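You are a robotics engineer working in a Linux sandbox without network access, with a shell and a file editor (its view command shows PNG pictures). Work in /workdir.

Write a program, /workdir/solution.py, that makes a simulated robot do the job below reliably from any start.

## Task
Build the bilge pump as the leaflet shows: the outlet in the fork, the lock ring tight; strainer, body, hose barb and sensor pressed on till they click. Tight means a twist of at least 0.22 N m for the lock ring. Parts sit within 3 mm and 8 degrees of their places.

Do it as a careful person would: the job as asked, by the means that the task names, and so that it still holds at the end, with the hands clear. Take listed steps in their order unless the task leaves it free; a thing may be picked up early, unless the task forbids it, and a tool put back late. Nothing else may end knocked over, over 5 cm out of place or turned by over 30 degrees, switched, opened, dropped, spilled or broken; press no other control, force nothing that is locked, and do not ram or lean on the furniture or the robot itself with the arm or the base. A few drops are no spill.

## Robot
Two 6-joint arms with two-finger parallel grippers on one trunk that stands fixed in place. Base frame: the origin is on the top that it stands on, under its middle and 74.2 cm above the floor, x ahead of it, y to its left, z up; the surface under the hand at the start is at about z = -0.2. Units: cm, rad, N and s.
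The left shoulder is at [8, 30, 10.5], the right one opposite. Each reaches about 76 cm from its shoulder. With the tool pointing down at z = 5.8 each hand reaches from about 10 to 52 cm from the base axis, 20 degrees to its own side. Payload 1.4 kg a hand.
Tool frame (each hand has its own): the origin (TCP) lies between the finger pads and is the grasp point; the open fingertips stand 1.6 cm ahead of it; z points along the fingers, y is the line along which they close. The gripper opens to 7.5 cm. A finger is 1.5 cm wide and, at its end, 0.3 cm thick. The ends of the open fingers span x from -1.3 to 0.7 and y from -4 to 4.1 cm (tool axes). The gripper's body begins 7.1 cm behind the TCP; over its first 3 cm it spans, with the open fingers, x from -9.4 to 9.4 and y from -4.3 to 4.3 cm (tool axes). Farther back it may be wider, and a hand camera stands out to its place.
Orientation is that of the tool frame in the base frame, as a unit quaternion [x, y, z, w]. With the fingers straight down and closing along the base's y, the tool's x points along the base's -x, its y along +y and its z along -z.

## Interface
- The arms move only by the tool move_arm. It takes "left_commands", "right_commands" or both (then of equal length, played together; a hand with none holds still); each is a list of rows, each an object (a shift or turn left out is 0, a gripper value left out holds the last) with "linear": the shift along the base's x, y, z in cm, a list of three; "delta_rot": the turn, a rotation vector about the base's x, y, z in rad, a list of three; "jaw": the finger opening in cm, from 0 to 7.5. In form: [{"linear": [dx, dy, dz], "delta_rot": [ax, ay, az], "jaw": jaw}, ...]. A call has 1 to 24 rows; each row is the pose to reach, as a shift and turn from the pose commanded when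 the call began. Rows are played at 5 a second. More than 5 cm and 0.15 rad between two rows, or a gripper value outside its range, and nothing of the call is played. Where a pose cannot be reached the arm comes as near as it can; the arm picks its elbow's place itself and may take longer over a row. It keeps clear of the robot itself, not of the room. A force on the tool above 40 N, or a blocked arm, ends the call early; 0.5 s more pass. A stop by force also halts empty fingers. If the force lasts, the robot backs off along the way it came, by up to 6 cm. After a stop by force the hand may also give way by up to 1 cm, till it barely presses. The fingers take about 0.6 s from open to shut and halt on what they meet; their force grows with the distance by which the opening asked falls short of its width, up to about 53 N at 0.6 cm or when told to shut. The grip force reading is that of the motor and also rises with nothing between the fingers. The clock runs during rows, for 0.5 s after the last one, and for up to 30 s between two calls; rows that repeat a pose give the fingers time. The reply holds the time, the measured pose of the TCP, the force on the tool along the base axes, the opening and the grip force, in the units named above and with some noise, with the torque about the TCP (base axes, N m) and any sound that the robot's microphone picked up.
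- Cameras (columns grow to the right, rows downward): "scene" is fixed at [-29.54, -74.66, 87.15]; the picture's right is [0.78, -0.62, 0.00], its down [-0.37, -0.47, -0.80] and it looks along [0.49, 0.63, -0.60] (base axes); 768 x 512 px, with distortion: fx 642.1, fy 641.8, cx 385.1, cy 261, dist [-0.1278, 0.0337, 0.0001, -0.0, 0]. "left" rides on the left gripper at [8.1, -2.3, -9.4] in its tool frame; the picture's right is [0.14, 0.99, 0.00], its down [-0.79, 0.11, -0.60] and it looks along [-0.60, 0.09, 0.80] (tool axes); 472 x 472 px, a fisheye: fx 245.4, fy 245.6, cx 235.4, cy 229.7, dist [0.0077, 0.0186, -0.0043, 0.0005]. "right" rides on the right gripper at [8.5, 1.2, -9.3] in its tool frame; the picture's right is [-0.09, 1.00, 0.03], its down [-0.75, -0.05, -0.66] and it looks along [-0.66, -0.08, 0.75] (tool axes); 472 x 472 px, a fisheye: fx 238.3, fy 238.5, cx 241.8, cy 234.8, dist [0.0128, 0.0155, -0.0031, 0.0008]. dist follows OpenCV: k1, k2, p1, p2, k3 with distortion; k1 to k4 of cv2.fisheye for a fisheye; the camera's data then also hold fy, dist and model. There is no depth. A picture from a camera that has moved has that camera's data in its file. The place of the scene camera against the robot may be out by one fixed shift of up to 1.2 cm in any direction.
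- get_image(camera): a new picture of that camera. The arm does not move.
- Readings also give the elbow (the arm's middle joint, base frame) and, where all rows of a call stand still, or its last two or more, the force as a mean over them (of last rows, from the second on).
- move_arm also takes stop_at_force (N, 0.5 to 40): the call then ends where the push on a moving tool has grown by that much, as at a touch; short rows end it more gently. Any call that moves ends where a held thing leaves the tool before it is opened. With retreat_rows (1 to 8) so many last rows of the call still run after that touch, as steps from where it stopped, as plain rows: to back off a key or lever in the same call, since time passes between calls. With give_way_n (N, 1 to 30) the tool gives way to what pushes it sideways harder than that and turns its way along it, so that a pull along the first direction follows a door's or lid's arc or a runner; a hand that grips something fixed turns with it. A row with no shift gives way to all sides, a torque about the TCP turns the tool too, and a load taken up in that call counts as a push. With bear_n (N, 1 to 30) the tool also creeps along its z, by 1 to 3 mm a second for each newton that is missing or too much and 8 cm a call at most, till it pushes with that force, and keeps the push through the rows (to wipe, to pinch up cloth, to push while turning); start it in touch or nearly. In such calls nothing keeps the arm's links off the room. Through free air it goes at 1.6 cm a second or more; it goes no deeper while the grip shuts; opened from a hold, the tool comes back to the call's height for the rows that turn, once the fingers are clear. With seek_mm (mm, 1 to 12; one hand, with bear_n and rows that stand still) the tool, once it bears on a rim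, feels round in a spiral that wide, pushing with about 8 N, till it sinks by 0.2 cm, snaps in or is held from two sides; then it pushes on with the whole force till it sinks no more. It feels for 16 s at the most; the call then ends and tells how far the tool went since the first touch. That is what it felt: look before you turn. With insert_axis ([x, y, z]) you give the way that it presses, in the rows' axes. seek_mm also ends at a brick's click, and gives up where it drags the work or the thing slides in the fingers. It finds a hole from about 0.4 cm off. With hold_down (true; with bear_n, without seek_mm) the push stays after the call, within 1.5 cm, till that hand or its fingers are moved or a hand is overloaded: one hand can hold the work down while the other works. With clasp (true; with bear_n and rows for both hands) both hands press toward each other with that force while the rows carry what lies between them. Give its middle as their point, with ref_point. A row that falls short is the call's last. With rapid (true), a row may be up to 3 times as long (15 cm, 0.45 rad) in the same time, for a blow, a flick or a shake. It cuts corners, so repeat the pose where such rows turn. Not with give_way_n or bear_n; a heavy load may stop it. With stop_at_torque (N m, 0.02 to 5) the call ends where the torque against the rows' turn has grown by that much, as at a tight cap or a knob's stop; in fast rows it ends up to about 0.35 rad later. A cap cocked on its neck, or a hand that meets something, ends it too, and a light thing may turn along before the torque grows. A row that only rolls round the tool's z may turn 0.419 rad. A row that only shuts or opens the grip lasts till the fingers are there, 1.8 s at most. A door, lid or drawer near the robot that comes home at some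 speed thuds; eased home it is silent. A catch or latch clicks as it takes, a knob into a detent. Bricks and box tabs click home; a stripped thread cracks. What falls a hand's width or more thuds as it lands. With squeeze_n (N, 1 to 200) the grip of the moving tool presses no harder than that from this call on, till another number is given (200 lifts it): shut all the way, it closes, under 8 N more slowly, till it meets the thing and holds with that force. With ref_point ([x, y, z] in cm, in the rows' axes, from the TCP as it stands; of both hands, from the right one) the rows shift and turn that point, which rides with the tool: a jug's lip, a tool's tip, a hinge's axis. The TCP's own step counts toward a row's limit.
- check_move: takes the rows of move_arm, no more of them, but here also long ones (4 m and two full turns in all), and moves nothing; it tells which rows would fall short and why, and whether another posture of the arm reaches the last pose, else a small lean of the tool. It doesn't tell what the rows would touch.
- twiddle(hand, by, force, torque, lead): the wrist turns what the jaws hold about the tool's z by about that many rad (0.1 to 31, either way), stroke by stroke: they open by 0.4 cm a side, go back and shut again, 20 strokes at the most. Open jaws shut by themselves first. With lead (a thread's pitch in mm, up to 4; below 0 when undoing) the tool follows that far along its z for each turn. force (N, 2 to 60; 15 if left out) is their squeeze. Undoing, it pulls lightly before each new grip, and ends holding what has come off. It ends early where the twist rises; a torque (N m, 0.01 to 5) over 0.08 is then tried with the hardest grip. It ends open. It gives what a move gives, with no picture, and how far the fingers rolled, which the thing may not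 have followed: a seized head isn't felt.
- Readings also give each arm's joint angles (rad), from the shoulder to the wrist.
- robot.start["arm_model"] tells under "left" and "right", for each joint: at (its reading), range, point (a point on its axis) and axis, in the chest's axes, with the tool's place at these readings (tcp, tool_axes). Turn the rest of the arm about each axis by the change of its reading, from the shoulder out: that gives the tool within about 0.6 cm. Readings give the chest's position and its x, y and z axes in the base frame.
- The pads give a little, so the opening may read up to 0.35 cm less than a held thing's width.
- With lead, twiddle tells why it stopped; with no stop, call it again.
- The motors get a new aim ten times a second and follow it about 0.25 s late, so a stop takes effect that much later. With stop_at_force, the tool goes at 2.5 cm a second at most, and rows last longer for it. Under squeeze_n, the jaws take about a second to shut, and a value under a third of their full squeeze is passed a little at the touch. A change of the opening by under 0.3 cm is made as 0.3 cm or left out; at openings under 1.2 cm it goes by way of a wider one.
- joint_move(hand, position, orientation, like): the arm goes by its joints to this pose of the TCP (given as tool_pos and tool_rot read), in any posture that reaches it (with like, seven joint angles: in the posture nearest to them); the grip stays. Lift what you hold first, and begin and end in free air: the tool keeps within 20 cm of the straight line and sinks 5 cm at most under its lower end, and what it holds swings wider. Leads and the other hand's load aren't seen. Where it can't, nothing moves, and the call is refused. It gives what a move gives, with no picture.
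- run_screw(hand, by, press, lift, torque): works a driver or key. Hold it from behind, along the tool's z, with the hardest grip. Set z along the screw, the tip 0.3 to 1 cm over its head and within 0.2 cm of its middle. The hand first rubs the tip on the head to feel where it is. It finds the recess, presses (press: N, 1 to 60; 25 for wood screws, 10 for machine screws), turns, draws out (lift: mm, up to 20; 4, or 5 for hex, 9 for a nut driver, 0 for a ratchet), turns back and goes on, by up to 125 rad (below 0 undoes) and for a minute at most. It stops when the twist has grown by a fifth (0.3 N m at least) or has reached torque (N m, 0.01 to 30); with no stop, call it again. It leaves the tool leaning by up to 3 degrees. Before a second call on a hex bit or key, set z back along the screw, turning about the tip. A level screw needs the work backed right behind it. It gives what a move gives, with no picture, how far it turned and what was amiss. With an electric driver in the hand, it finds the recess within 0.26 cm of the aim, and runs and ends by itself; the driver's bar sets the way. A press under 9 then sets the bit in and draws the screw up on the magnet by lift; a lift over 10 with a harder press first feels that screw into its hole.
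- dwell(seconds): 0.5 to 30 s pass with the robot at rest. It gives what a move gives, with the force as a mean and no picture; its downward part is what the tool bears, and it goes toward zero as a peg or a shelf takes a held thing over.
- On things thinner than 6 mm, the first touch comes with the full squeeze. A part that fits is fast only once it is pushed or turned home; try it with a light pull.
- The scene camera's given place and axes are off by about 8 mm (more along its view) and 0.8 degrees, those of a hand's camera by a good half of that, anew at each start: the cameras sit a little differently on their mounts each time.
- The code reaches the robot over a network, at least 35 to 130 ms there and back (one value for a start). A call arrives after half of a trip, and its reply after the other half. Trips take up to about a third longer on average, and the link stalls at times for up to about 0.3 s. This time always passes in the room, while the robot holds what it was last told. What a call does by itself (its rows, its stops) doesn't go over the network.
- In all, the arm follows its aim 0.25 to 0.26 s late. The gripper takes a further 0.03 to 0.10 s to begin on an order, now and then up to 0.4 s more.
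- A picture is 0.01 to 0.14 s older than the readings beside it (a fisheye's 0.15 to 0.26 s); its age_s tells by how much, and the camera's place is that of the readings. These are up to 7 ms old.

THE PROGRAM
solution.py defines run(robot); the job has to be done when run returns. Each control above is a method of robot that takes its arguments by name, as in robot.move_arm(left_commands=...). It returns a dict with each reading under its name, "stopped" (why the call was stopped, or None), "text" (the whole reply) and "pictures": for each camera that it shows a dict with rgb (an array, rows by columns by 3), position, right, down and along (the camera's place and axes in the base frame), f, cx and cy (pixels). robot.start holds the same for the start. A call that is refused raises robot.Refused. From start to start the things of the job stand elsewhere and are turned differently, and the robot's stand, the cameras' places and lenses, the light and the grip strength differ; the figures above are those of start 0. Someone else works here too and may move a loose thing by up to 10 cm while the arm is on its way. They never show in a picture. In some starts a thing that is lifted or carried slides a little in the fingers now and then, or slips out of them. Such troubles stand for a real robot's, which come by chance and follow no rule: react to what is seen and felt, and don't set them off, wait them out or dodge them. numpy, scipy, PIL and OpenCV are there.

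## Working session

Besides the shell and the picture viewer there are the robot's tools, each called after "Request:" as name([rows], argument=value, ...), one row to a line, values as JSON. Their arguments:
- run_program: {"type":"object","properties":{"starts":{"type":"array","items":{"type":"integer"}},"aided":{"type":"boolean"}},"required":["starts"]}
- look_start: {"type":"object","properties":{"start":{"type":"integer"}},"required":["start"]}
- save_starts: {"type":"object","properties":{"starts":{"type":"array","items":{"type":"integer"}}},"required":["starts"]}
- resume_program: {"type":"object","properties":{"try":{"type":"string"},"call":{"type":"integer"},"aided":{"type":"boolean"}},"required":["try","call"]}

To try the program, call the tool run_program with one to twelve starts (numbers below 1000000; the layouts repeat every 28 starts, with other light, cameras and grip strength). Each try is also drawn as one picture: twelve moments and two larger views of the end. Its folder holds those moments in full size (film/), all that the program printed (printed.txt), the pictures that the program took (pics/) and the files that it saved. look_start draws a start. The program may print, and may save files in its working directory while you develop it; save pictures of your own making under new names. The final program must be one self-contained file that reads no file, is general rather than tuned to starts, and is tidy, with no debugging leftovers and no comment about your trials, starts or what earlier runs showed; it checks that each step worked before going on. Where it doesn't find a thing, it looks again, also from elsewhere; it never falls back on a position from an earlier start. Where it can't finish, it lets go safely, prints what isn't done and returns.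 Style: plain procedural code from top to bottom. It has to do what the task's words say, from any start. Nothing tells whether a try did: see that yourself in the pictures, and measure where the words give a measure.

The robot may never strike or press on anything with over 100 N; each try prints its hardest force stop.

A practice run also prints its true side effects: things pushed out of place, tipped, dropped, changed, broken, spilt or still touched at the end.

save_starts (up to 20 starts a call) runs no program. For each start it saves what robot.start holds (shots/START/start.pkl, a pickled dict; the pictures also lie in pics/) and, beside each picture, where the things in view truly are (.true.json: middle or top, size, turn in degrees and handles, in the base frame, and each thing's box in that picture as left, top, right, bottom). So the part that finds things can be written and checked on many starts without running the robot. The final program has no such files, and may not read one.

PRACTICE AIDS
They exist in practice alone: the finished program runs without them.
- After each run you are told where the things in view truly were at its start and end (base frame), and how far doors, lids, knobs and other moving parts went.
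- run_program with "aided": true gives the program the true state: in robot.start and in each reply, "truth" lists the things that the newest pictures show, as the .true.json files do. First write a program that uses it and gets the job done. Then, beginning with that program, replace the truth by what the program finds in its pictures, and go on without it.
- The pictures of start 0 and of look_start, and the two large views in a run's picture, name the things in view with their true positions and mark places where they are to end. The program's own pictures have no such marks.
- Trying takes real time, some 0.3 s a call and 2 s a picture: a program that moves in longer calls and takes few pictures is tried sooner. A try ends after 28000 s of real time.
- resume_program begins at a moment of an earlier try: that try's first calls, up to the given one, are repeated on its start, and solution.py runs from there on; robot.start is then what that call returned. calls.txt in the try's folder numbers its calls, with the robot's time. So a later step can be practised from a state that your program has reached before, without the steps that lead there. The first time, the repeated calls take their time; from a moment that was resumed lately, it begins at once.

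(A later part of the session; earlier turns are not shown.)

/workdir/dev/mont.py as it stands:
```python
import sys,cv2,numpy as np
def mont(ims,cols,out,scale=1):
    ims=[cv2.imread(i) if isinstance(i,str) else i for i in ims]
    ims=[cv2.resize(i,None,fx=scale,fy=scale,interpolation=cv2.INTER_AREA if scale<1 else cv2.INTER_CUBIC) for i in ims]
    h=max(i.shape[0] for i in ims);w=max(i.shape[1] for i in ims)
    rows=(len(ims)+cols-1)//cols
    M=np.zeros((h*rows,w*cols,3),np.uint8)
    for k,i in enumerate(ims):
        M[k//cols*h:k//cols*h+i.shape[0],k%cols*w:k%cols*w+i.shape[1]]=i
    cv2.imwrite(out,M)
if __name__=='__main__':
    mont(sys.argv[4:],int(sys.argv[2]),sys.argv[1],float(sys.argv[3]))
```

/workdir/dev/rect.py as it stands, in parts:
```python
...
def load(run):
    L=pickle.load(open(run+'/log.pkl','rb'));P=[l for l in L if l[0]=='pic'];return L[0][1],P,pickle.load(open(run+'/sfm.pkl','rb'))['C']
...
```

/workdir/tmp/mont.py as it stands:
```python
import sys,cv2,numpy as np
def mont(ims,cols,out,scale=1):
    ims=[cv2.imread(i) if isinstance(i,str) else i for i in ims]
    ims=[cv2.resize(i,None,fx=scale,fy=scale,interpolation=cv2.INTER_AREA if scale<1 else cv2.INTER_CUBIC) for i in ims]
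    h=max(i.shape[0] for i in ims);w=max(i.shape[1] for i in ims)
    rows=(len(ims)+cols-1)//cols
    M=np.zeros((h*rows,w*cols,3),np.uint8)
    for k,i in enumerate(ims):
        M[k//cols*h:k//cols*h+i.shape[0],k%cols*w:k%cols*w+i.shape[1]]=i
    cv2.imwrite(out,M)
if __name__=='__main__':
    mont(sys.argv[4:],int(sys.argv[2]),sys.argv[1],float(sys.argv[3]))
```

```bash
cd /workdir && cat src/75_planning.py src/80_steps.py dev/debug.py dev/build.sh dev/lib.py dev/t1.py
```

```text
# ---------------------------------------------------------------- choosing grasps

def part(seat, entry, grips, turns=24, clicks=False, lean=0.55):
    return SimpleNamespace(seat=seat, entry=entry, grips=grips, turns=turns, clicks=clicks, lean=lean)


ALL_ROUND = np.arange(24) * np.pi / 12
# The parts in the leaflet's order. seat: x and z of its place on the plate; entry: how far above
# that it meets what it goes on; grips: height on the part, how far the fingertips reach past that,
# width there, and the headings from which it can be taken; turns: the headings in which it fits.
PARTS = {
    "strainer": part((0, 0.55), 0.33, [(1.15, 0.7, 6.0, ALL_ROUND)], clicks=True),
    "impeller": part((0, 1.36), 1.8, [(1.95, 0.65, 1.34, ALL_ROUND)]),
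    "body": part((0, 1.36), 1.15, [(4.5, 1.0, 5.2, ALL_ROUND[abs(np.cos(ALL_ROUND)) > 0.45])], turns=1, clicks=True),
    "seal ring": part((0, 7.0), 0.35, [(0.33, 0.2, 5.28, ALL_ROUND)], lean=0.4),
    "cartridge": part((0, 5.55), 1.8, [(4.2, 1.0, 3.93, ALL_ROUND)]),
    "lock ring": part((0, 6.25), 4.0, [(1.15, 0.7, 5.95, ALL_ROUND)]),
    "insert": part((OUTLET_X, 5.41), 0.8, [(1.72, 0.42, 1.17, ALL_ROUND)], lean=0.4),
    "hose barb": part((OUTLET_X, 5.2), 1.3, [(3.1, 0.6, 2.05, ALL_ROUND)], clicks=True),
    "sensor": part((CRADLE_X, 0.55), 0.8, [(2.6, 1.0, 3.18, ALL_ROUND[::12]), (2.6, 1.0, 5.18, ALL_ROUND[6::12])],
                   turns=2, clicks=True)}
SLACK = 1.6  # cm by which the fingers open wider than a part


def seat_pose(job, name):
    x, z = PARTS[name].seat
    return shift(x * job.scale, 0, z * job.scale)


def lying(place):
    return place[2, 2] < 0.7


def pose_cost(job, arm, T, jaw, maps, rise):
    """How awkward a tool pose is that must be reached from rise cm above; infinite if it can't be."""
    cost = crowding(maps, apply(T, hand_points(arm, jaw))) @ [20, 4, 1, 0.15]
    if cost > 12:
        return np.inf
    for height in (rise, 0):
        q = joints_for(job, arm, shift(z=height) @ T)
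        if joint_room(arm, q) < ROOM or q[2] < 0.35:
            return np.inf
        cost += 0.03 / joint_room(arm, q) + 0.08 * q[5] ** 2 + 2 * max(0.8 - q[2], 0)
    return cost


def grasps(job, name, place, maps, arms):
    """All ways to take a part from this place, the best first."""
    found = []
    for (height, depth, width, yaws), arm in itertools.product(PARTS[name].grips, arms):
        point, jaw = apply(place, np.array([0, 0, height * job.scale])), min(width * job.scale + SLACK, 7.5)
        leans = [lean for lean in (0, 0.18, 0.36, 0.54, -0.18, -0.36) if abs(lean) < PARTS[name].lean]
        if lying(place):
            yaws, leans = [0], (0.15, 0, -0.3, -0.55, -0.65)
        for yaw, lean in itertools.product(yaws, leans):
            facing = heading(place[:3, 2 if lying(place) else 0]) + yaw
            T = upright(point, facing) @ pose(rot([0, -lean, 0]) @ DOWN) @ shift(-0.05, 0, depth - 1.5 - 0.4 * abs(lean))
            cost = pose_cost(job, arm, T, jaw, maps, 4.5) + 3 * lean ** 2 + 0.6 * abs(lean)
            if cost < np.inf:
                found.append(SimpleNamespace(arm=arm, hold=inv(place) @ T, width=width * job.scale, jaw=jaw, cost=cost,
                                             pinch=np.array([0, 0, height * job.scale])))
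    return sorted(found, key=lambda grasp: grasp.cost)


def best_goal(job, grasp, goals, maps, rise):
    """The cost and the pose of the goal at which the part is most easily put down with this grasp."""
    costs = [pose_cost(job, grasp.arm, goal @ grasp.hold, grasp.jaw - 0.6, maps, rise) for goal in goals]
    return min(costs), goals[int(np.argmin(costs))]


def best_carry(job, options, goals, maps, rise):
    """The cheapest pair of a grasp and a goal, as cost, grasp and goal."""
    best = (np.inf, None, None)
    for grasp in options:
        if grasp.cost < best[0] - 0.1:
            cost, goal = best_goal(job, grasp, goals, maps, rise)
            best = min(best, (grasp.cost + cost, grasp, goal), key=lambda carry: carry[0])
    return best


def seat_goals(job, name):
    turns = PARTS[name].turns
    return [plate_pose(job.estimate) @ seat_pose(job, name) @ upright((0, 0, 0), 2 * np.pi * i / turns) for i in range(turns)]


# ---------------------------------------------------------------- the steps

# Poses for looking round, for the left arm: distance from its foot, bearing, height, lean and roll.
SURVEY = [(32, -0.35, 19, 0.35, -0.35), (32, -0.84, 19, 0.35, 0), (24, -0.96, 16, 0.14, 0.7), (19, -1.13, 16, 0.05, -0.44),
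          (15, -0.35, 15.5, 0.03, 0), (18, 0.75, 16, 0.05, 0.17), (28, 0.4, 18, 0.3, 0), (28, 0, 17, 0.17, -1.05)]
REST = (20, 0.25, 17, 0.12, 0)


def survey_joints(arm, distance, bearing, height, lean, roll):
    T = upright(arm.points[0] * [1, 1, 0], bearing * arm.side) @ pose(rot([0, -lean, 0]), (distance, 0, height))
    return inverse(arm, T @ pose(rot([0, 0, roll * arm.side]) @ DOWN))


def look_round(job, arm):
    pictures = []
    for stop in SURVEY:
        follow(job, arm, [survey_joints(arm, *stop)], jaw=7.5)
        time.sleep(0.25)
        pictures.append((job.robot.get_image(camera=arm.name)["pictures"][arm.name], arm.play))
    follow(job, arm, [arm.rest])
    if arm.wood is None:
        found = calibrate_camera(arm, [picture for picture, _ in pictures])
        debug("mount", arm.name, found.edges, untwist(inv(arm.given_mount) @ arm.mount))
    views = [make_view(arm, picture) for picture, _ in pictures]
    for view, (_, slack) in zip(views, pictures):
        view.play = slack
    return views


def survey(job):
    views = [view for arm in job.arms for view in look_round(job, arm)]
    if not find_plate(job, views):
        raise Setback("the plate isn't to be seen")
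    for name in ("cartridge", "sensor", "strainer", "body", "lock ring", "seal ring", "insert", "impeller", "hose barb"):
        find_part(job, name, views)
    map_clutter(job, views)


def sight_part(job, arm, name):
    view, place = look(job, arm), job.places[name]
    sight_plate(job, view)
    tilt = 1.75 if lying(place) else 0
    spot = np.r_[(place @ inv(resting(job, name, tilt)))[:2, 3], job.estimate[2]]
    found = fit_on_table(job, view, name, spot, tilt, 0.5)
    debug_fit("part " + name, view, [(job.shapes[name], found)], found.place[:3, 3] - place[:3, 3], found.place[2, 3] - job.estimate[2])
    if found.score > 0.15 and found.edges > 0.45:
        job.places[name] = found.place
    elif not find_part(job, name, [view]):
        raise Setback("the " + name + " is gone")
    return found


def nearest_turn(name, T, like):
    """Of the equal poses of a symmetric part, the one nearest to another pose."""
    angle = heading((T[:3, :3].T @ like[:3, :3])[:, 0])
    step = {1: 2 * np.pi, 2: np.pi}.get(PARTS[name].turns)
    return T @ upright((0, 0, 0), angle if step is None else step * round(angle / step))


def settle(job, arm, T, point, tolerance, tries=5):
    """Brings a point of the tool to where it would be at the pose T."""
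    for _ in range(tries):
        reach(job, arm, T)
        error = apply(tool_pose(job, arm), point) - apply(T, point)
        debug("   settle", error)
        if np.linalg.norm(error * [1, 1, 0.4]) < tolerance:
            break


def pick(job, name, grasp):
    arm = grasp.arm
    travel(job, arm, shift(z=4.5) @ job.places[name] @ grasp.hold, 7.5)
    for height in (2.2, 0):
        planned = job.places[name]
        sight_part(job, arm, name)
        place = job.places[name] = nearest_turn(name, job.places[name], planned)
        if np.linalg.norm(untwist(inv(planned) @ place) * [1, 1, 1, 5, 5, 5]) > 2:
            raise Setback("the " + name + " has moved")
        T, pinch = place @ grasp.hold, apply(inv(grasp.hold), grasp.pinch)
        if height:
            reach(job, arm, shift(z=4) @ T)
            reach(job, arm, shift(z=height) @ T, jaw=grasp.jaw)
        else:
            reach(job, arm, shift(z=1.5) @ T)
            settle(job, arm, T, pinch, 0.1, 3)
    grip(job, arm, 0, squeeze_n=3 if name == "seal ring" else 200)
    debug("gripped", name, arm.jaw, grasp.width, job.reply[arm.name + "_gripper_force"])
    held = inv(tool_pose(job, arm)) @ place
    arm.held = SimpleNamespace(name=name, pose=shift(y=-apply(held, grasp.pinch)[1]) @ held, pinch=pinch, jaw=arm.jaw)
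    del job.places[name]
    reach(job, arm, shift(z=4) @ T)
    sight_held(job, arm, look(job, arm))


def sight_held(job, arm, view):
    held = arm.held
    A = adjoint(inv(held.pose) @ shift(*held.pinch))
    cov = A @ spread(0.25, 0.08, 0.25, 0.02, 0.04, 0.02) @ A.T
    scenery = placed(surroundings(job, held.name), inv(camera_pose(view, job.estimate)))
    found = fit(view, job.shapes[held.name], [inv(arm.mount) @ held.pose], cov, view.hand, scenery)
    debug_fit("held " + held.name, view, [(job.shapes[held.name], found)], untwist(inv(held.pose) @ arm.mount @ found.pose), arm.jaw)
    if found.edges < 0.35 or arm.jaw < held.jaw - 0.6:
        raise Setback("the " + held.name + " slipped out")
    held.pose = arm.mount @ found.pose
    view.hand = view.hand + placed(job.shapes[held.name], found.pose)


def aim_at_seat(job, arm):
    """The tool pose that puts the held part in its seat, from one picture of both."""
    view, name = look(job, arm), arm.held.name
    sight_held(job, arm, view)
    found = sight_plate(job, view)
    plate = camera_pose(view, job.estimate) @ found.pose if found else plate_pose(job.estimate)
    debug_fit("plate", view, [(pump_solids(job), found)], untwist(inv(plate_pose(job.estimate)) @ plate), job.scale)
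    now = tool_pose(job, arm) @ arm.held.pose
    debug("   offset", (now - plate @ seat_pose(job, name))[:3, 3], debug_truth(job, view, name))
    return nearest_turn(name, plate @ seat_pose(job, name), now) @ inv(arm.held.pose)


def lower(job, arm, T, start):
    """Lowers the held part towards the pose T until it is held up; returns how far above T it is."""
    point = arm.held.pose[:3, 3]
    for height in np.arange(start, -1.0, -0.25):
        reach(job, arm, shift(z=height) @ T)
        error = apply(tool_pose(job, arm), point) - apply(T, point)
        debug("   lower %.2f" % height, error, job.reply[arm.name + "_wrist_force"])
        if error[2] - height > 0.45:
            break
    return error[2]


def pushing(arm, q, point, force):
    """The aim at which this point of the tool, held at the joint angles q, pushes with this force."""
    T, J = forward(arm, q)
    return q + DROOP + J.T @ np.r_[force, np.cross(T[:3, :3] @ point, force)] / STIFFNESS


def press(job, arm, T, point):
    for force in (8, 14, 20, 26, 32):
        play(job, arm, [pushing(arm, arm.q, point, [0, 0, -force])] * 2)
        debug("   press", force, apply(tool_pose(job, arm), point) - apply(T, point), job.reply[arm.name + "_wrist_force"])
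        if "click" in job.reply["text"]:
            break
    play(job, arm, [arm.q])


def install(job, name, grasp, goal):
    arm, entry = grasp.arm, PARTS[name].entry
    travel(job, arm, shift(z=entry + 1.2) @ goal @ inv(arm.held.pose))
    for height in (entry + 0.4, entry + 0.25):
        T = aim_at_seat(job, arm)
        settle(job, arm, shift(z=height) @ T, arm.held.pose[:3, 3], 0.05)
    lower(job, arm, T, entry)
    if PARTS[name].clicks:
        press(job, arm, T, arm.held.pose[:3, 3])
    play(job, arm, [arm.q])
    aim_at_seat(job, arm)
    grip(job, arm, grasp.jaw - 0.5, squeeze_n=200)
    arm.held = None
    reach(job, arm, shift(z=3) @ T)
    grip(job, arm, 7.5)
    view = look(job, arm)
    plate = sight_plate(job, view)
    scenery = placed(pump_solids(job), plate.pose)
    found = fit(view, job.shapes[name], [plate.pose @ seat_pose(job, name)], spread(0.2, 0.2, 0.3, 0.05, 0.05, 0.01), view.hand + scenery, scenery)
    debug_fit("seated " + name, view, [(job.shapes[name], found)], untwist(inv(plate.pose @ seat_pose(job, name)) @ found.pose), debug_truth(job, view, name))
    job.built[name] = seat_pose(job, name)


def do_step(job, name):
    maps = height_maps(job, name)
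    options = grasps(job, name, job.places[name], maps, job.arms)
    cost, grasp, goal = best_carry(job, options, seat_goals(job, name), maps, PARTS[name].entry + 1.2)
    debug("=====", name, grasp.arm.name, cost)
    pick(job, name, grasp)
    install(job, name, grasp, goal)


def run(robot):
    arms = [make_arm(robot.start, name, 5 + i * ERROR_SIGMAS.size) for i, name in enumerate(("left", "right"))]
    for arm in arms:
        arm.rest = survey_joints(arm, *REST)
    sigmas = np.r_[5, 5, 0.8, 0.3, 0.04, ERROR_SIGMAS.ravel(), ERROR_SIGMAS.ravel()]
    job = SimpleNamespace(robot=robot, arms=arms, places={}, built={}, estimate=np.zeros(len(sigmas)), cov=np.diag(sigmas ** 2))
    job.estimate[2] = -0.4
    set_scale(job)
    debug_resume(job)
    if not job.places:
        survey(job)
    for name in PARTS:
        for _ in range(3):
            if name not in job.built:
                debug_checkpoint(job, name)
                try:
                    do_step(job, name)
                except Setback as setback:
                    print(name, setback)
                    if any(arm.held for arm in job.arms):
                        return
import pickle,os
np.set_printoptions(suppress=True,linewidth=200,precision=3,legacy='1.25');cv2.setNumThreads(1)
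DBG=SimpleNamespace(n=0,calls=0,t=0,log=open('log.txt','w',buffering=1),truth={})
def debug(*a):
    if a[0]!='find' or DBG.t>60:print('%.0f'%DBG.t,*[round(x,3) if isinstance(x,float) else x for x in a],file=DBG.log)
def debug_reply(job,r):
    DBG.t=r['time_s'];x=[(k,r[k]) for k in r if not any(w in k for w in('allow','mean force','truth','_tool_','wrist_force','_torque','gripper_','joint angles','elbow','chest','time_s','text','pictures')) and r[k] is not None]
    if x:debug('   >>',x)
def debug_fit(tag,view,items,*a):
    im=cv2.resize(view.lens['rgb'][...,::-1],None,fx=2,fy=2,interpolation=cv2.INTER_CUBIC);DBG.n+=1
    for shape,f in items:
        if f is None:debug('#%d'%DBG.n,tag,'NONE');continue
        e=edgelets(view,placed(shape,f.pose),view.hand,[],4*PIXEL*np.linalg.norm(f.pose[:3,3]))
        for x,y in (project(view.lens,e.points)+.5)*2-.5:cv2.circle(im,(int(x*8),int(y*8)),7,(255,0,255),-1,cv2.LINE_AA,3)
        debug('#%d'%DBG.n,tag,'c%.2f e%.2f n%d'%(f.colour,f.edges,f.count),*a)
    cv2.putText(im:=im[::-1,::-1].copy(),'%d %s'%(DBG.n,tag),(200,330),0,.9,(0,255,255),2);cv2.imwrite('f%03d.jpg'%DBG.n,im)
def debug_truth(job,view,name):
    t=[t for n,t in DBG.truth.items() if name in n]
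    return t and ('TRUE',t[0]['centre'],t[0]['foot_top_z'],t[0].get('yaw'),t[0].get('tilt'))
class Counting:
    def __init__(s,r):s.r=r;s.start=r.start;s.Refused=r.Refused
    def __getattr__(s,k):
        def f(**kw):
            DBG.calls+=1;r=getattr(s.r,k)(**kw);DBG.truth.update({t['name']:t for t in r.get('truth') or []});return r
        return f
def debug_resume(job):
    job.robot=Counting(job.robot)
    if job.robot.start.get('resumed'):
        d,DBG.calls=pickle.load(open(open('/workdir/dev/resume.txt').read().strip(),'rb'));vars(job).update(d);set_scale(job)
def debug_checkpoint(job,name):
    note(job,job.robot.dwell(seconds=.5))
    pickle.dump(({k:v for k,v in vars(job).items() if k!='robot'},DBG.calls),open('ck%d.pkl'%DBG.calls,'wb'));debug('CHECKPOINT',DBG.calls,name,'cpu %.0f'%time.process_time())
_run=run
def run(robot):
    if robot.start.get('time_s',1)>0:robot.start=dict(pickle.load(open('/workdir/shots/0/start.pkl','rb')),resumed=1)
    _run(robot)
#!/bin/bash
# dev build: with debug hooks. final: ./dev/build.sh final
cd /workdir
if [ "$1" = final ]; then cat src/*.py | grep -v '^ *debug' > solution.py; else (echo "import os;os.environ['OMP_NUM_THREADS']=os.environ['OPENBLAS_NUM_THREADS']='1'"; cat src/*.py dev/debug.py) > solution.py; fi
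python3 -m py_compile solution.py
import sys,pickle,glob,os;sys.path.insert(0,'/workdir/dev')
for f in sorted(glob.glob('/workdir/src/*.py')):exec(compile(open(f).read(),f,'exec'))
from mont import mont
np.set_printoptions(suppress=True,linewidth=200,precision=3);cv2.setNumThreads(1)
TN={'impeller':'impeller','seal ring':'seal ring','motor cartridge':'cartridge','strainer base':'strainer','pump body':'body','lock ring':'lock ring','hose barb':'hose barb','water level sensor':'sensor','non-return insert':'insert'}
SC=pickle.load(open('/workdir/dev/scales.pkl','rb'))
def truepose(t,s):
    a=np.radians(t['yaw']);c=np.array(t['centre'],float)
    T=upright(np.r_[c[:2],t['foot_top_z'][0]],a)
    if t['name']=='pump body':T=T@shift(-2.1*s)
    if t['name']=='hose barb':T=upright(c,a)@pose(rot([0,np.radians(t['tilt']),0]))@shift(z=-2.2*s)
    return T
def canvas(view,z=2):return cv2.resize(view.lens['rgb'][...,::-1],None,fx=z,fy=z,interpolation=cv2.INTER_CUBIC)
def draw(im,view,shape,T,col=(255,0,255),z=2,blockers=None):
    e=edgelets(view,placed(shape,T),view.hand if blockers is None else blockers,[],3*PIXEL*np.linalg.norm(T[:3,3]))
    for x,y in (project(view.lens,e.points)+.5)*z-.5:cv2.circle(im,(int(x*8),int(y*8)),7,col,-1,cv2.LINE_AA,3)
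DBG=[]
def debug(*a):DBG.append(a)
exec(open('dev/lib.py').read())
np.set_printoptions(legacy='1.25')
def setup(s,run='010'):
    L=pickle.load(open(f'runs/{run}_start{s}/log.pkl','rb'));st=L[0][1];L=[l for l in L if l[0]=='pic']
    job=SimpleNamespace(arms=[make_arm(st,'left',5),make_arm(st,'right',35)],places={},built={},estimate=np.zeros(65),cov=np.diag(np.r_[5,5,.8,.3,.04,ERROR_SIGMAS.ravel(),ERROR_SIGMAS.ravel()]**2))
    job.estimate[[2,4]]=-.4,-.02;set_scale(job);views=[]
    for arm in job.arms:
        P=[l[3] for l in L if l[1]==arm.name];f=calibrate_camera(arm,P);views+=[make_view(arm,p) for p in P]
    truth={TN[t['name']]:t for l in L for t in l[5] if t['name'] in TN}
    t0=time.time();ok=find_plate(job,views)
    print(s,ok,job.estimate[:4],round(job.scale,3),'true',round(SC[s%28]*.97,3),truth['body']['foot_top_z'][0],'t %.1f'%(time.time()-t0))
    return job,views,truth
if __name__=='__main__':
  for s in map(int,sys.argv[1:]):
    job,views,truth=setup(s);t0=time.time();R={}
    for name in ['cartridge','sensor','strainer','body','lock ring','seal ring','insert','impeller','hose barb']:
        DBG.clear();find_part(job,name,views);R[name]=list(DBG)
    E={n:(T-truepose(truth[n],job.scale))[:3,3] for n,T in job.places.items()};m=np.median(list(E.values()),0)
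    for name,D in R.items():
        sc=[round(float(np.mean([c*e for c,e,n in d[-1]])),2) for d in D];e=E.get(name,m+99)-m
        if np.linalg.norm(e)>.8 or max(sc)<.3 or sorted(sc+[0])[-2]>.6*max(sc):print('   ',name,e,sc,D[int(np.argmax(sc))][-1] if sc else '')
    map_clutter(job,views);H=height_maps(job,None);print('   t',round(time.time()-t0,1));cv2.imwrite(f'tmp/h{s}.png',np.dstack([job.bare*90,np.sqrt((H[0]-job.estimate[2]).clip(0,13))*70,job.clutter*20]).astype(np.uint8)[::-1,::-1]);pickle.dump(job,open(f'tmp/job{s}.pkl','wb'))
```

```bash
cd /workdir && cut -c1-200 runs/013_start10/log.txt; ls runs/013_start10
```

```text
24 mount left 0.758 [ 0.132 -0.447  0.285  0.003  0.002 -0.001]
48 mount right 0.703 [-0.106 -0.05   0.326  0.004  0.002  0.008]
62 CHECKPOINT 35 strainer cpu 14
62 ===== strainer right 0.473
65 #1 part strainer c0.68 e0.87 n251 [-0.026 -0.027  0.064] 0.119
68 #2 part strainer c0.70 e0.85 n278 [ 0.043 -0.019 -0.058] 0.096
70    settle [-0.067 -0.058  0.127]
71    settle [-0.007 -0.046 -0.065]
72 gripped strainer 5.7 5.727 54.3
74 #3 held strainer c0.68 e0.79 n290 [-0.007 -0.007  0.007  0.002  0.007 -0.   ] 5.7
77 #4 held strainer c0.64 e0.78 n290 [-0.004  0.002  0.001  0.006 -0.     0.   ] 5.7
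77 #5 plate c0.82 e0.75 n522 [ 0.002 -0.051 -0.013 -0.004 -0.004 -0.   ] 0.957
77    offset [0.255 0.025 1.777] ('TRUE', [31.4, 11.6, 3.4], [2.1, 4.7], 124.0, 1)
78    settle [ 0.059 -0.111 -0.048]
79    settle [-0.075 -0.071  0.14 ]
80    settle [ 0.071 -0.043  0.133]
81    settle [-0.007 -0.079 -0.09 ]
82    settle [-0.032 -0.093  0.148]
82 #6 held strainer c0.62 e0.77 n290 [ 0.019  0.007 -0.023 -0.002  0.001 -0.   ] 5.7
82 #7 plate c0.83 e0.74 n535 [-0.024 -0.091  0.016 -0.003 -0.003  0.001] 0.958
82    offset [ 0.093 -0.138  0.804] ('TRUE', [31.3, 11.5, 2.4], [1.1, 3.7], 124.0, 0)
83    settle [-0.008 -0.118 -0.165]
84    settle [-0.009 -0.117 -0.173]
85    settle [-0.009 -0.117 -0.173]
86    settle [-0.009 -0.117 -0.173]
86    settle [-0.009 -0.117 -0.173]
87    lower 0.33 [-0.006 -0.077  0.36 ] [3.3, 4.4, 1.6]
88    lower 0.08 [ 0.005 -0.068  0.177] [3.8, 4.7, 2.0]
89    lower -0.17 [ 0.013 -0.075  0.126] [3.2, 6.5, 3.8]
90    lower -0.42 [ 0.007 -0.062  0.066] [4.5, 6.8, 6.9]
91    press 8 [ 0.009 -0.11  -0.006] [-2.1, -2.4, 5.9]
92    press 14 [-0.037 -0.172 -0.11 ] [-3.6, -4.4, 11.9]
93    >> [('heard', 'snap')]
93    press 20 [-0.067 -0.243 -0.308] [-1.6, -2.5, 15.9]
94    press 26 [-0.194 -0.367 -0.564] [1.7, 0.2, 25.5]
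95    press 32 [-0.29  -0.469 -1.106] [0.5, 0.0, 28.8]
97 #8 held strainer c0.63 e0.76 n290 [ 0.008  0.004 -0.002  0.001 -0.001  0.   ] 5.7
97 #9 plate c0.83 e0.71 n529 [ 0.01  -0.022 -0.019 -0.003 -0.004 -0.   ] 0.958
97    offset [-0.054 -0.065  0.03 ] ('TRUE', [31.1, 11.6, 1.7], [0.4, 2.9], 124.0, 0)
102 #10 seated strainer c0.68 e0.83 n237 [ 0.019 -0.016  0.061  0.001  0.005  0.   ] ('TRUE', [31.1, 11.6, 1.7], [0.4, 2.9], 124.0, 0)
103 CHECKPOINT 76 impeller cpu 16
103 ===== impeller left 0.307
112 #11 part impeller c0.97 e0.79 n100 [ 0.085 -0.078  0.12 ] -0.22
114 #12 part impeller c0.90 e0.79 n114 [-0.065  0.022  0.045] -0.207
117    settle [-0.025  0.006  0.045]
118 gripped impeller 1.22 1.284 54.6
120 #13 held impeller c0.90 e0.77 n92 [ 0.037 -0.026 -0.029 -0.002 -0.005  0.   ] 1.22
122 #14 held impeller c0.83 e0.74 n92 [ 0.002 -0.008  0.005 -0.019 -0.01   0.   ] 1.22
122 #15 plate c0.90 e0.73 n883 [-0.027 -0.04  -0.049 -0.    -0.001  0.004] 0.958
122    offset [ 0.181 -0.195  3.089] ('TRUE', [31.2, 11.5, 5.7], [4.4, 7.0], -51.0, 0)
124    settle [-0.049  0.053 -0.088]
125    settle [-0.027  0.048  0.031]
125    settle [-0.014 -0.019 -0.001]
125 #16 held impeller c0.74 e0.74 n92 [ 0.005  0.004  0.033 -0.008 -0.011  0.   ] 1.22
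125 #17 plate c0.91 e0.73 n917 [-0.078 -0.038 -0.021  0.     0.001  0.003] 0.957
125    offset [ 0.023 -0.104  2.205] ('TRUE', [31.1, 11.5, 4.8], [3.5, 6.1], -51.0, 2)
127    settle [-0.085 -0.09   0.03 ]
128    settle [ 0.042 -0.029 -0.004]
128    settle [ 0.027 -0.079  0.047]
129    settle [ 0.002 -0.063 -0.005]
130    settle [-0.014  0.007  0.011]
131    lower 1.80 [ 0.038 -0.024  1.817] [-0.8, -0.1, 1.3]
132    lower 1.55 [-0.047  0.044  1.535] [-2.3, 1.1, 0.1]
133    lower 1.30 [ 0.012 -0.022  1.4  ] [-0.3, 0.4, 1.6]
134    lower 1.05 [ 0.052 -0.066  1.347] [-0.1, -0.2, 2.8]
134    lower 0.80 [ 0.06  -0.066  1.307] [1.4, -1.4, 6.9]
135 #18 held impeller c0.79 e0.75 n92 [-0.005  0.013  0.032 -0.006 -0.003  0.   ] 1.22
135 #19 plate c0.91 e0.73 n960 [-0.064  0.006 -0.021  0.001  0.001  0.004] 0.957
135    offset [-0.008 -0.071  1.424] ('TRUE', [31.1, 11.6, 4.0], [2.6, 5.3], -52.0, 2)
140 #20 seated impeller c0.78 e0.71 n117 [ 0.093  0.077  1.258 -0.018 -0.003 -0.   ] ('TRUE', [31.1, 11.6, 4.0], [2.6, 5.3], -52.0, 2)
142 CHECKPOINT 110 body cpu 18
142 ===== body left 0.329
144 #21 part body c0.61 e0.71 n313 [-0.233 -0.009  0.281] -0.106
147 #22 part body c0.60 e0.69 n314 [-0.083 -0.007  0.006] -0.115
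150    settle [-0.096  0.011  0.005]
151 gripped body 4.9 4.974 55.1
152 #23 held body c0.68 e0.59 n302 [ 0.095  0.069  0.136  0.066 -0.06   0.005] 4.9
157 #24 held body c0.88 e0.73 n292 [-0.031 -0.023 -0.159 -0.056  0.05  -0.015] 4.9
157 #25 plate c0.90 e0.80 n481 [-0.094 -0.022  0.035 -0.002  0.003  0.003] 0.956
157    offset [ 0.089 -0.188  2.006] ('TRUE', [31.4, 9.3, 6.0], [2.7, 9.4], -87.0, 5)
158    settle [-0.195  0.055 -0.289]
159    settle [-0.054  0.111 -0.17 ]
160    settle [-0.105  0.048 -0.166]
160    settle [-0.014  0.061 -0.086]
161    settle [-0.072  0.063 -0.1  ]
161 #26 held body c0.87 e0.75 n292 [ 0.005  0.    -0.003 -0.002 -0.    -0.   ] 4.9
161 #27 plate c0.89 e0.78 n511 [-0.039 -0.125  0.032 -0.002  0.002 -0.001] 0.956
161    offset [0.06  0.105 1.437] ('TRUE', [31.3, 9.6, 5.6], [2.5, 8.6], -86.0, 2)
163    settle [ 0.02   0.058 -0.045]
164    settle [-0.111  0.058 -0.071]
164    settle [ 0.041  0.036 -0.07 ]
165    settle [-0.061  0.046 -0.041]
166    settle [ 0.01   0.025 -0.071]
167    lower 1.15 [-0.043  0.033  1.108] [-1.1, 0.3, 0.1]
168    lower 0.90 [0.018 0.004 0.916] [1.4, 0.2, 0.7]
168    lower 0.65 [-0.008  0.013  0.807] [0.8, 0.2, 3.5]
169    lower 0.40 [-0.011 -0.025  0.779] [2.2, -1.8, 6.7]
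170    lower 0.15 [0.011 0.004 0.778] [2.1, -1.3, 6.6]
171    press 8 [-0.01  -0.019  0.764] [1.4, -0.8, 8.0]
172    press 14 [-0.033 -0.038  0.696] [3.0, -1.7, 14.3]
173    press 20 [-0.034 -0.064  0.623] [1.9, -0.8, 18.4]
174    press 26 [ 0.112 -0.277  0.38 ] [2.3, -1.0, 23.6]
175    press 32 [ 0.144 -0.407  0.01 ] [2.6, -1.2, 29.6]
177 #28 held body c0.91 e0.68 n260 [-0.512 -0.378  0.19  -0.086  0.119  0.014] 4.94
177 #29 plate c0.89 e0.79 n527 [ 0.032 -0.014 -0.006 -0.001 -0.002  0.001] 0.956
177    offset [-0.156  0.067  0.75 ] ('TRUE', [31.4, 9.3, 4.6], [0.9, 8.2], -87.0, 9)
182 #30 seated body c0.91 e0.77 n293 [-0.042 -0.013  0.181  0.007 -0.001  0.008] ('TRUE', [31.3, 9.5, 4.2], [1.3, 7.1], -87.0, 0)
183 CHECKPOINT 151 seal ring cpu 20
183 ===== seal ring left 5.914
186 #31 part seal ring c0.89 e0.93 n171 [0.126 0.151 0.286] -0.073
188 #32 part seal ring c0.83 e0.92 n194 [-0.048  0.018 -0.016] -0.098
190    settle [-0.18   0.054 -0.006]
191    settle [-0.249  0.043 -0.036]
192    settle [-0.194  0.022 -0.107]
196 gripped seal ring 2.47 5.045 3.1
197 #33 held seal ring c0.19 e0.20 n147 [-0.363 -0.493 -0.697 -0.02   0.014  0.004] 2.47
calls.txt
ck110.pkl
ck151.pkl
ck35.pkl
ck76.pkl
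f001.jpg
f002.jpg
f003.jpg
f004.jpg
f005.jpg
f006.jpg
f007.jpg
f008.jpg
f009.jpg
f010.jpg
f011.jpg
f012.jpg
f013.jpg
f014.jpg
f015.jpg
f016.jpg
f017.jpg
f018.jpg
f019.jpg
f020.jpg
f021.jpg
f022.jpg
f023.jpg
f024.jpg
f025.jpg
f026.jpg
f027.jpg
f028.jpg
f029.jpg
f030.jpg
f031.jpg
f032.jpg
f033.jpg
film
film.png
log.txt
pics
printed.txt
solution.py
```

```bash
cd /workdir && grep -v settle runs/013_start3/log.txt | cut -c1-170 | sed -n '8,200p' | grep -v "plate c"; cd runs/013_start10; python3 ../../dev/mont.py /workdir/tmp/m.png 3 0.6 f018.jpg f020.jpg f026.jpg f028.jpg f030.jpg f033.jpg
```

```text
73 #3 held strainer c0.60 e0.72 n291 [-0.065  0.015 -0.046 -0.008  0.005 -0.   ] 5.66
76 #4 held strainer c0.67 e0.71 n291 [-0.032  0.008  0.038 -0.    -0.001  0.   ] 5.66
76    offset [ 0.465 -0.031  1.728] ('TRUE', [34.4, 3.0, 3.2], [2.0, 4.5], -120.0, 0)
81 #6 held strainer c0.67 e0.71 n291 [ 0.023 -0.006 -0.016 -0.    -0.001 -0.   ] 5.66
81    offset [-0.007  0.213  0.616] ('TRUE', [34.0, 3.2, 2.1], [0.8, 3.4], -120.0, 1)
83    lower 0.33 [-0.05   0.113  0.304] [1.7, -0.4, 1.7]
84    lower 0.08 [-0.073  0.076  0.132] [-1.1, 1.5, 2.6]
85    lower -0.17 [-0.041  0.09   0.129] [-2.4, 0.6, 2.2]
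86    lower -0.42 [-0.034  0.071  0.11 ] [-0.8, 0.4, 4.1]
87    press 8 [-0.068  0.084  0.092] [0.2, 0.5, 5.4]
88    press 14 [-0.154  0.137 -0.04 ] [-1.3, 1.3, 11.4]
89    >> [('heard', 'snap')]
89    press 20 [-0.224  0.164 -0.261] [-0.2, 0.3, 17.0]
90    press 26 [-0.408  0.255 -0.423] [-1.6, -0.2, 22.2]
91    press 32 [-0.563  0.368 -0.958] [2.9, -2.4, 29.7]
93 #8 held strainer c0.70 e0.72 n291 [ 0.033 -0.009 -0.014 -0.004 -0.011 -0.   ] 5.66
93    offset [-0.102  0.028  0.131] ('TRUE', [33.9, 3.1, 1.6], [0.4, 2.9], -120.0, 0)
97 #10 seated strainer c0.78 e0.81 n280 [-0.029 -0.051  0.128  0.007 -0.004 -0.   ] ('TRUE', [33.9, 3.1, 1.6], [0.4, 2.9], -120.0, 0)
99 CHECKPOINT 72 impeller cpu 15
99 ===== impeller left 0.387
102 #11 part impeller c0.97 e0.81 n99 [-0.251  0.258  0.167] -0.208
104 #12 part impeller c0.96 e0.77 n112 [-0.063  0.062 -0.004] -0.212
109 gripped impeller 1.22 1.285 59.9
110 #13 held impeller c0.95 e0.79 n92 [ 0.065 -0.001 -0.023 -0.001 -0.024  0.   ] 1.22
113 #14 held impeller c0.82 e0.64 n95 [-0.01   0.001  0.035  0.004 -0.012  0.   ] 1.22
113    offset [-0.164 -0.206  2.688] ('TRUE', [33.7, 2.9, 5.2], [3.8, 6.5], -9.0, 2)
118 #16 held impeller c0.81 e0.66 n96 [-0.05  -0.012  0.144 -0.011 -0.032  0.   ] 1.22
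118    offset [-0.153 -0.072  2.325] ('TRUE', [33.8, 3.1, 4.7], [3.3, 6.1], -9.0, 3)
120    lower 1.80 [-0.001 -0.076  1.836] [-2.8, 1.3, 0.1]
121    lower 1.55 [ 0.046 -0.045  1.597] [1.6, -1.9, 2.4]
122    lower 1.30 [ 0.077 -0.089  1.57 ] [5.8, -5.4, 6.3]
122    lower 1.05 [ 0.059 -0.097  1.54 ] [2.3, -2.3, 6.6]
123 #18 held impeller c0.82 e0.68 n95 [ 0.002  0.008  0.014 -0.001 -0.007 -0.   ] 1.22
123    offset [0.042 0.007 1.634] ('TRUE', [34.0, 3.1, 4.0], [2.5, 5.4], -9.0, 4)
127 #20 seated impeller c0.80 e0.64 n112 [ 0.064  0.147  1.231 -0.043 -0.006 -0.   ] ('TRUE', [34.0, 3.1, 4.0], [2.5, 5.4], -9.0, 4)
129 CHECKPOINT 103 body cpu 17
129 ===== body left 0.502
132 #21 part body c0.69 e0.70 n290 [-0.188  0.344  0.165] 0.0
134 #22 part body c0.63 e0.72 n300 [-0.026  0.04  -0.148] -0.148
138 gripped body 4.94 4.981 60.2
139 #23 held body c0.57 e0.72 n313 [ 0.042  0.118  0.009  0.008  0.    -0.002] 4.94
143 #24 held body c0.89 e0.79 n314 [-0.003 -0.04   0.015 -0.002  0.001  0.004] 4.94
143    offset [-0.09   0.071  2.094] ('TRUE', [33.8, 1.1, 6.2], [3.1, 9.2], -92.0, 2)
147 #26 held body c0.91 e0.79 n314 [-0.002  0.001  0.001  0.     0.    -0.   ] 4.94
147    offset [ 0.124 -0.042  1.605] ('TRUE', [34.0, 1.0, 5.6], [2.7, 8.6], -92.0, 1)
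153    lower 1.15 [0.037 0.024 1.198] [2.0, -1.2, 0.0]
154    lower 0.90 [0.04  0.043 0.995] [2.1, -2.0, 3.3]
154    lower 0.65 [0.042 0.009 1.036] [3.2, -3.4, 3.5]
155    lower 0.40 [0.018 0.005 0.959] [4.8, -3.1, 8.5]
156    press 8 [0.072 0.058 0.902] [-0.5, -0.6, 6.8]
157    press 14 [0.085 0.113 0.758] [0.7, -2.3, 13.6]
158    press 20 [0.076 0.163 0.598] [-1.0, -1.4, 17.9]
159    press 26 [-0.004  0.216  0.427] [0.0, -0.5, 24.0]
160    press 32 [-0.146  0.278 -0.002] [1.4, -3.1, 30.2]
162 #28 held body c0.89 e0.70 n298 [-0.013 -0.015  0.06   0.029 -0.006  0.014] 4.94
162    offset [-0.015  0.185  1.033] ('TRUE', [33.9, 1.1, 5.0], [2.0, 8.0], -93.0, 1)
167 #30 seated body c0.93 e0.78 n277 [-0.184 -0.049  0.907  0.012  0.13  -0.009] ('TRUE', [33.8, 0.9, 4.6], [1.1, 8.1], -93.0, 8)
168 CHECKPOINT 143 seal ring cpu 19
168 ===== seal ring left 2.211
171 #31 part seal ring c0.83 e0.92 n169 [-0.226  0.325  0.214] 0.037
173 #32 part seal ring c0.73 e0.90 n189 [-0.009  0.024 -0.053] -0.019
181 gripped seal ring 2.36 5.057 4.8
182 #33 held seal ring c0.11 e0.19 n153 [-0.024 -0.118 -0.1    0.009  0.007  0.001] 2.36
```

View /workdir/tmp/m.png

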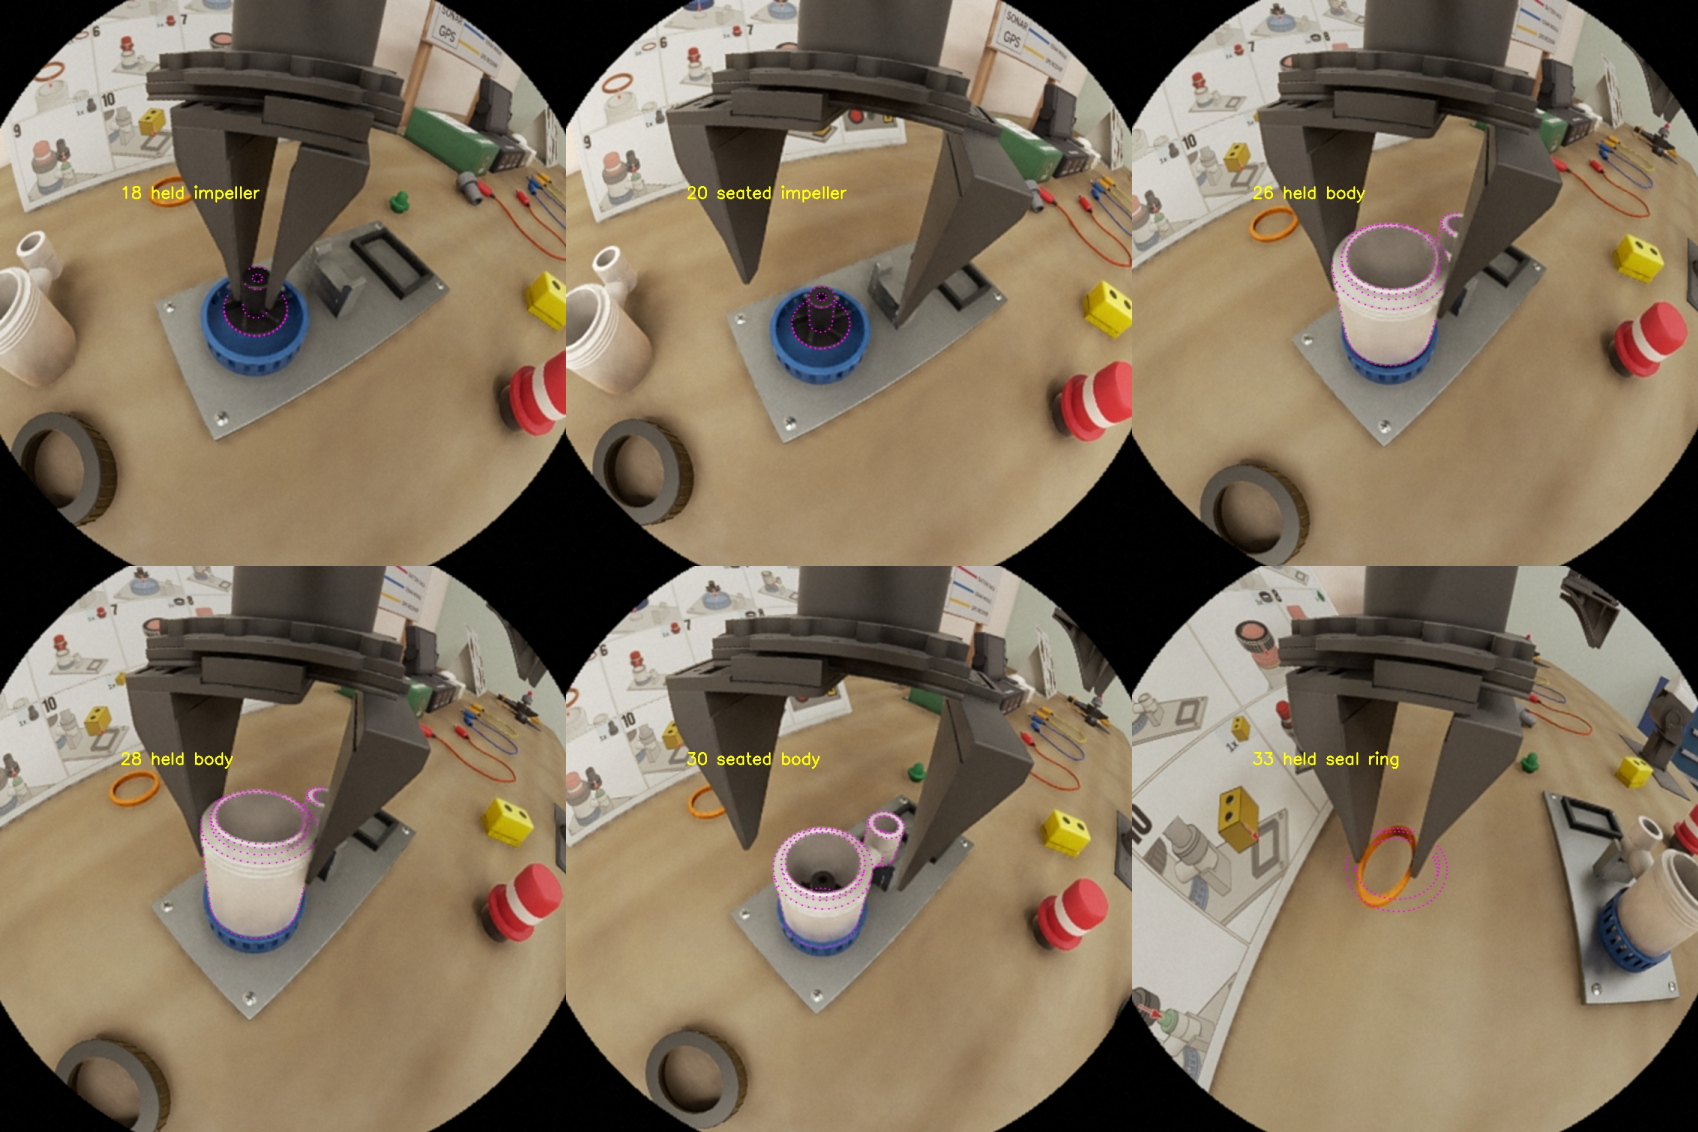

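```bash
cd /workdir && python3 -c "
import json
d=json.load(open('shots/0/pics/000_scene.true.json'))
for t in (d if isinstance(d,list) else d.get('things',d)): print(str(t)[:330])
" | head -30; ls runs/013_start10/pics | head -5; cd runs/013_start10; python3 - <<'E'
import cv2,numpy as np
a=[cv2.imread(f'f0{n}.jpg') for n in (10,12,16,20)]
b=[cv2.imread(f'../013_start3/f0{n}.jpg') for n in (10,12,16,20)]
cv2.imwrite('/workdir/tmp/m.png',np.vstack([np.hstack([cv2.resize(i[400:660,310:570],None,fx=1.6,fy=1.6,interpolation=cv2.INTER_CUBIC) for i in r]) for r in (a,b)]))
E
```

```text
{'name': 'impeller', 'centre': [19.5, 14.2, 1.0], 'size': [3.3, 3.3, 2.5], 'yaw': 77.0, 'tilt': 0, 'foot_top_z': [-0.2, 2.3], 'box': [308, 287, 324, 304]}
{'name': 'seal ring', 'centre': [29.8, 26.7, 0.1], 'size': [5.0, 5.0, 0.6], 'yaw': 150.0, 'tilt': 0, 'foot_top_z': [-0.2, 0.4], 'box': [313, 243, 335, 258]}
{'name': 'motor cartridge', 'centre': [22.8, -1.3, 2.9], 'size': [5.0, 5.0, 6.1], 'yaw': -131.0, 'tilt': 0, 'foot_top_z': [-0.2, 5.9], 'box': [361, 304, 386, 340]}
{'name': 'strainer base', 'centre': [41.6, 6.8, 1.0], 'size': [5.8, 5.8, 2.5], 'yaw': -159.0, 'tilt': 0, 'foot_top_z': [-0.2, 2.3], 'box': [408, 260, 435, 284]}
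{'name': 'pump body', 'centre': [43.1, 16.0, 2.7], 'size': [9.0, 5.0, 5.8], 'yaw': -157.0, 'tilt': 0, 'foot_top_z': [-0.2, 5.6], 'box': [388, 222, 416, 258]}
{'name': 'lock ring', 'centre': [34.4, -4.9, 0.8], 'size': [5.8, 5.8, 1.9], 'yaw': -129.0, 'tilt': 0, 'foot_top_z': [-0.2, 1.7], 'box': [417, 302, 438, 328]}
{'name': 'hose barb', 'centre': [41.1, -1.5, 1.2], 'size': [3.1, 3.1, 4.2], 'yaw': -86.0, 'tilt': 103, 'foot_top_z': [-0.8, 3.2], 'box': [433, 279, 442, 295]}
{'name': 'water level sensor', 'centre': [18.1, -13.6, 1.5], 'size': [3.1, 5.0, 3.5], 'yaw': 69.0, 'tilt': 0, 'foot_top_z': [-0.2, 3.2], 'box': [377, 361, 409, 391]}
{'name': 'red plug', 'centre': [36.3, -27.3, 0.6], 'size': [1.6, 1.6, 4.2], 'yaw': -114.0, 'tilt': 90, 'foot_top_z': [-0.2, 1.4], 'box': [503, 372, 532, 384]}
{'name': 'red plug', 'centre': [37.1, -33.2, 0.6], 'size': [1.6, 1.6, 4.2], 'yaw': -84.0, 'tilt': 90, 'foot_top_z': [-0.2, 1.4], 'box': [536, 387, 556, 406]}
{'name': 'red lead', 'centre': [26.4, -29.2, 0.1], 'corners': [[34.2, -33.5, 0.6], [33.6, -26.1, 0.6], [22.7, -24.2, 0.0], [23.3, -34.8, 0.0]], 'top_z': 0.6, 'box': [451, 380, 538, 445]}
{'name': 'blue plug', 'centre': [39.9, -48.7, 0.6], 'size': [1.6, 1.6, 4.2], 'yaw': -111.0, 'tilt': 90, 'foot_top_z': [-0.4, 1.5], 'box': [614, 437, 643, 452]}
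{'name': 'leaflet', 'centre': [63.6, 11.4, 13.5], 'size': [43.3, 19.8, 27.3], 'yaw': -88.0, 'tilt': 0, 'foot_top_z': [-0.2, 27.1], 'box': [389, 87, 591, 286]}
000_left.json
000_left.png
000_right.json
000_right.png
000_scene.json
```

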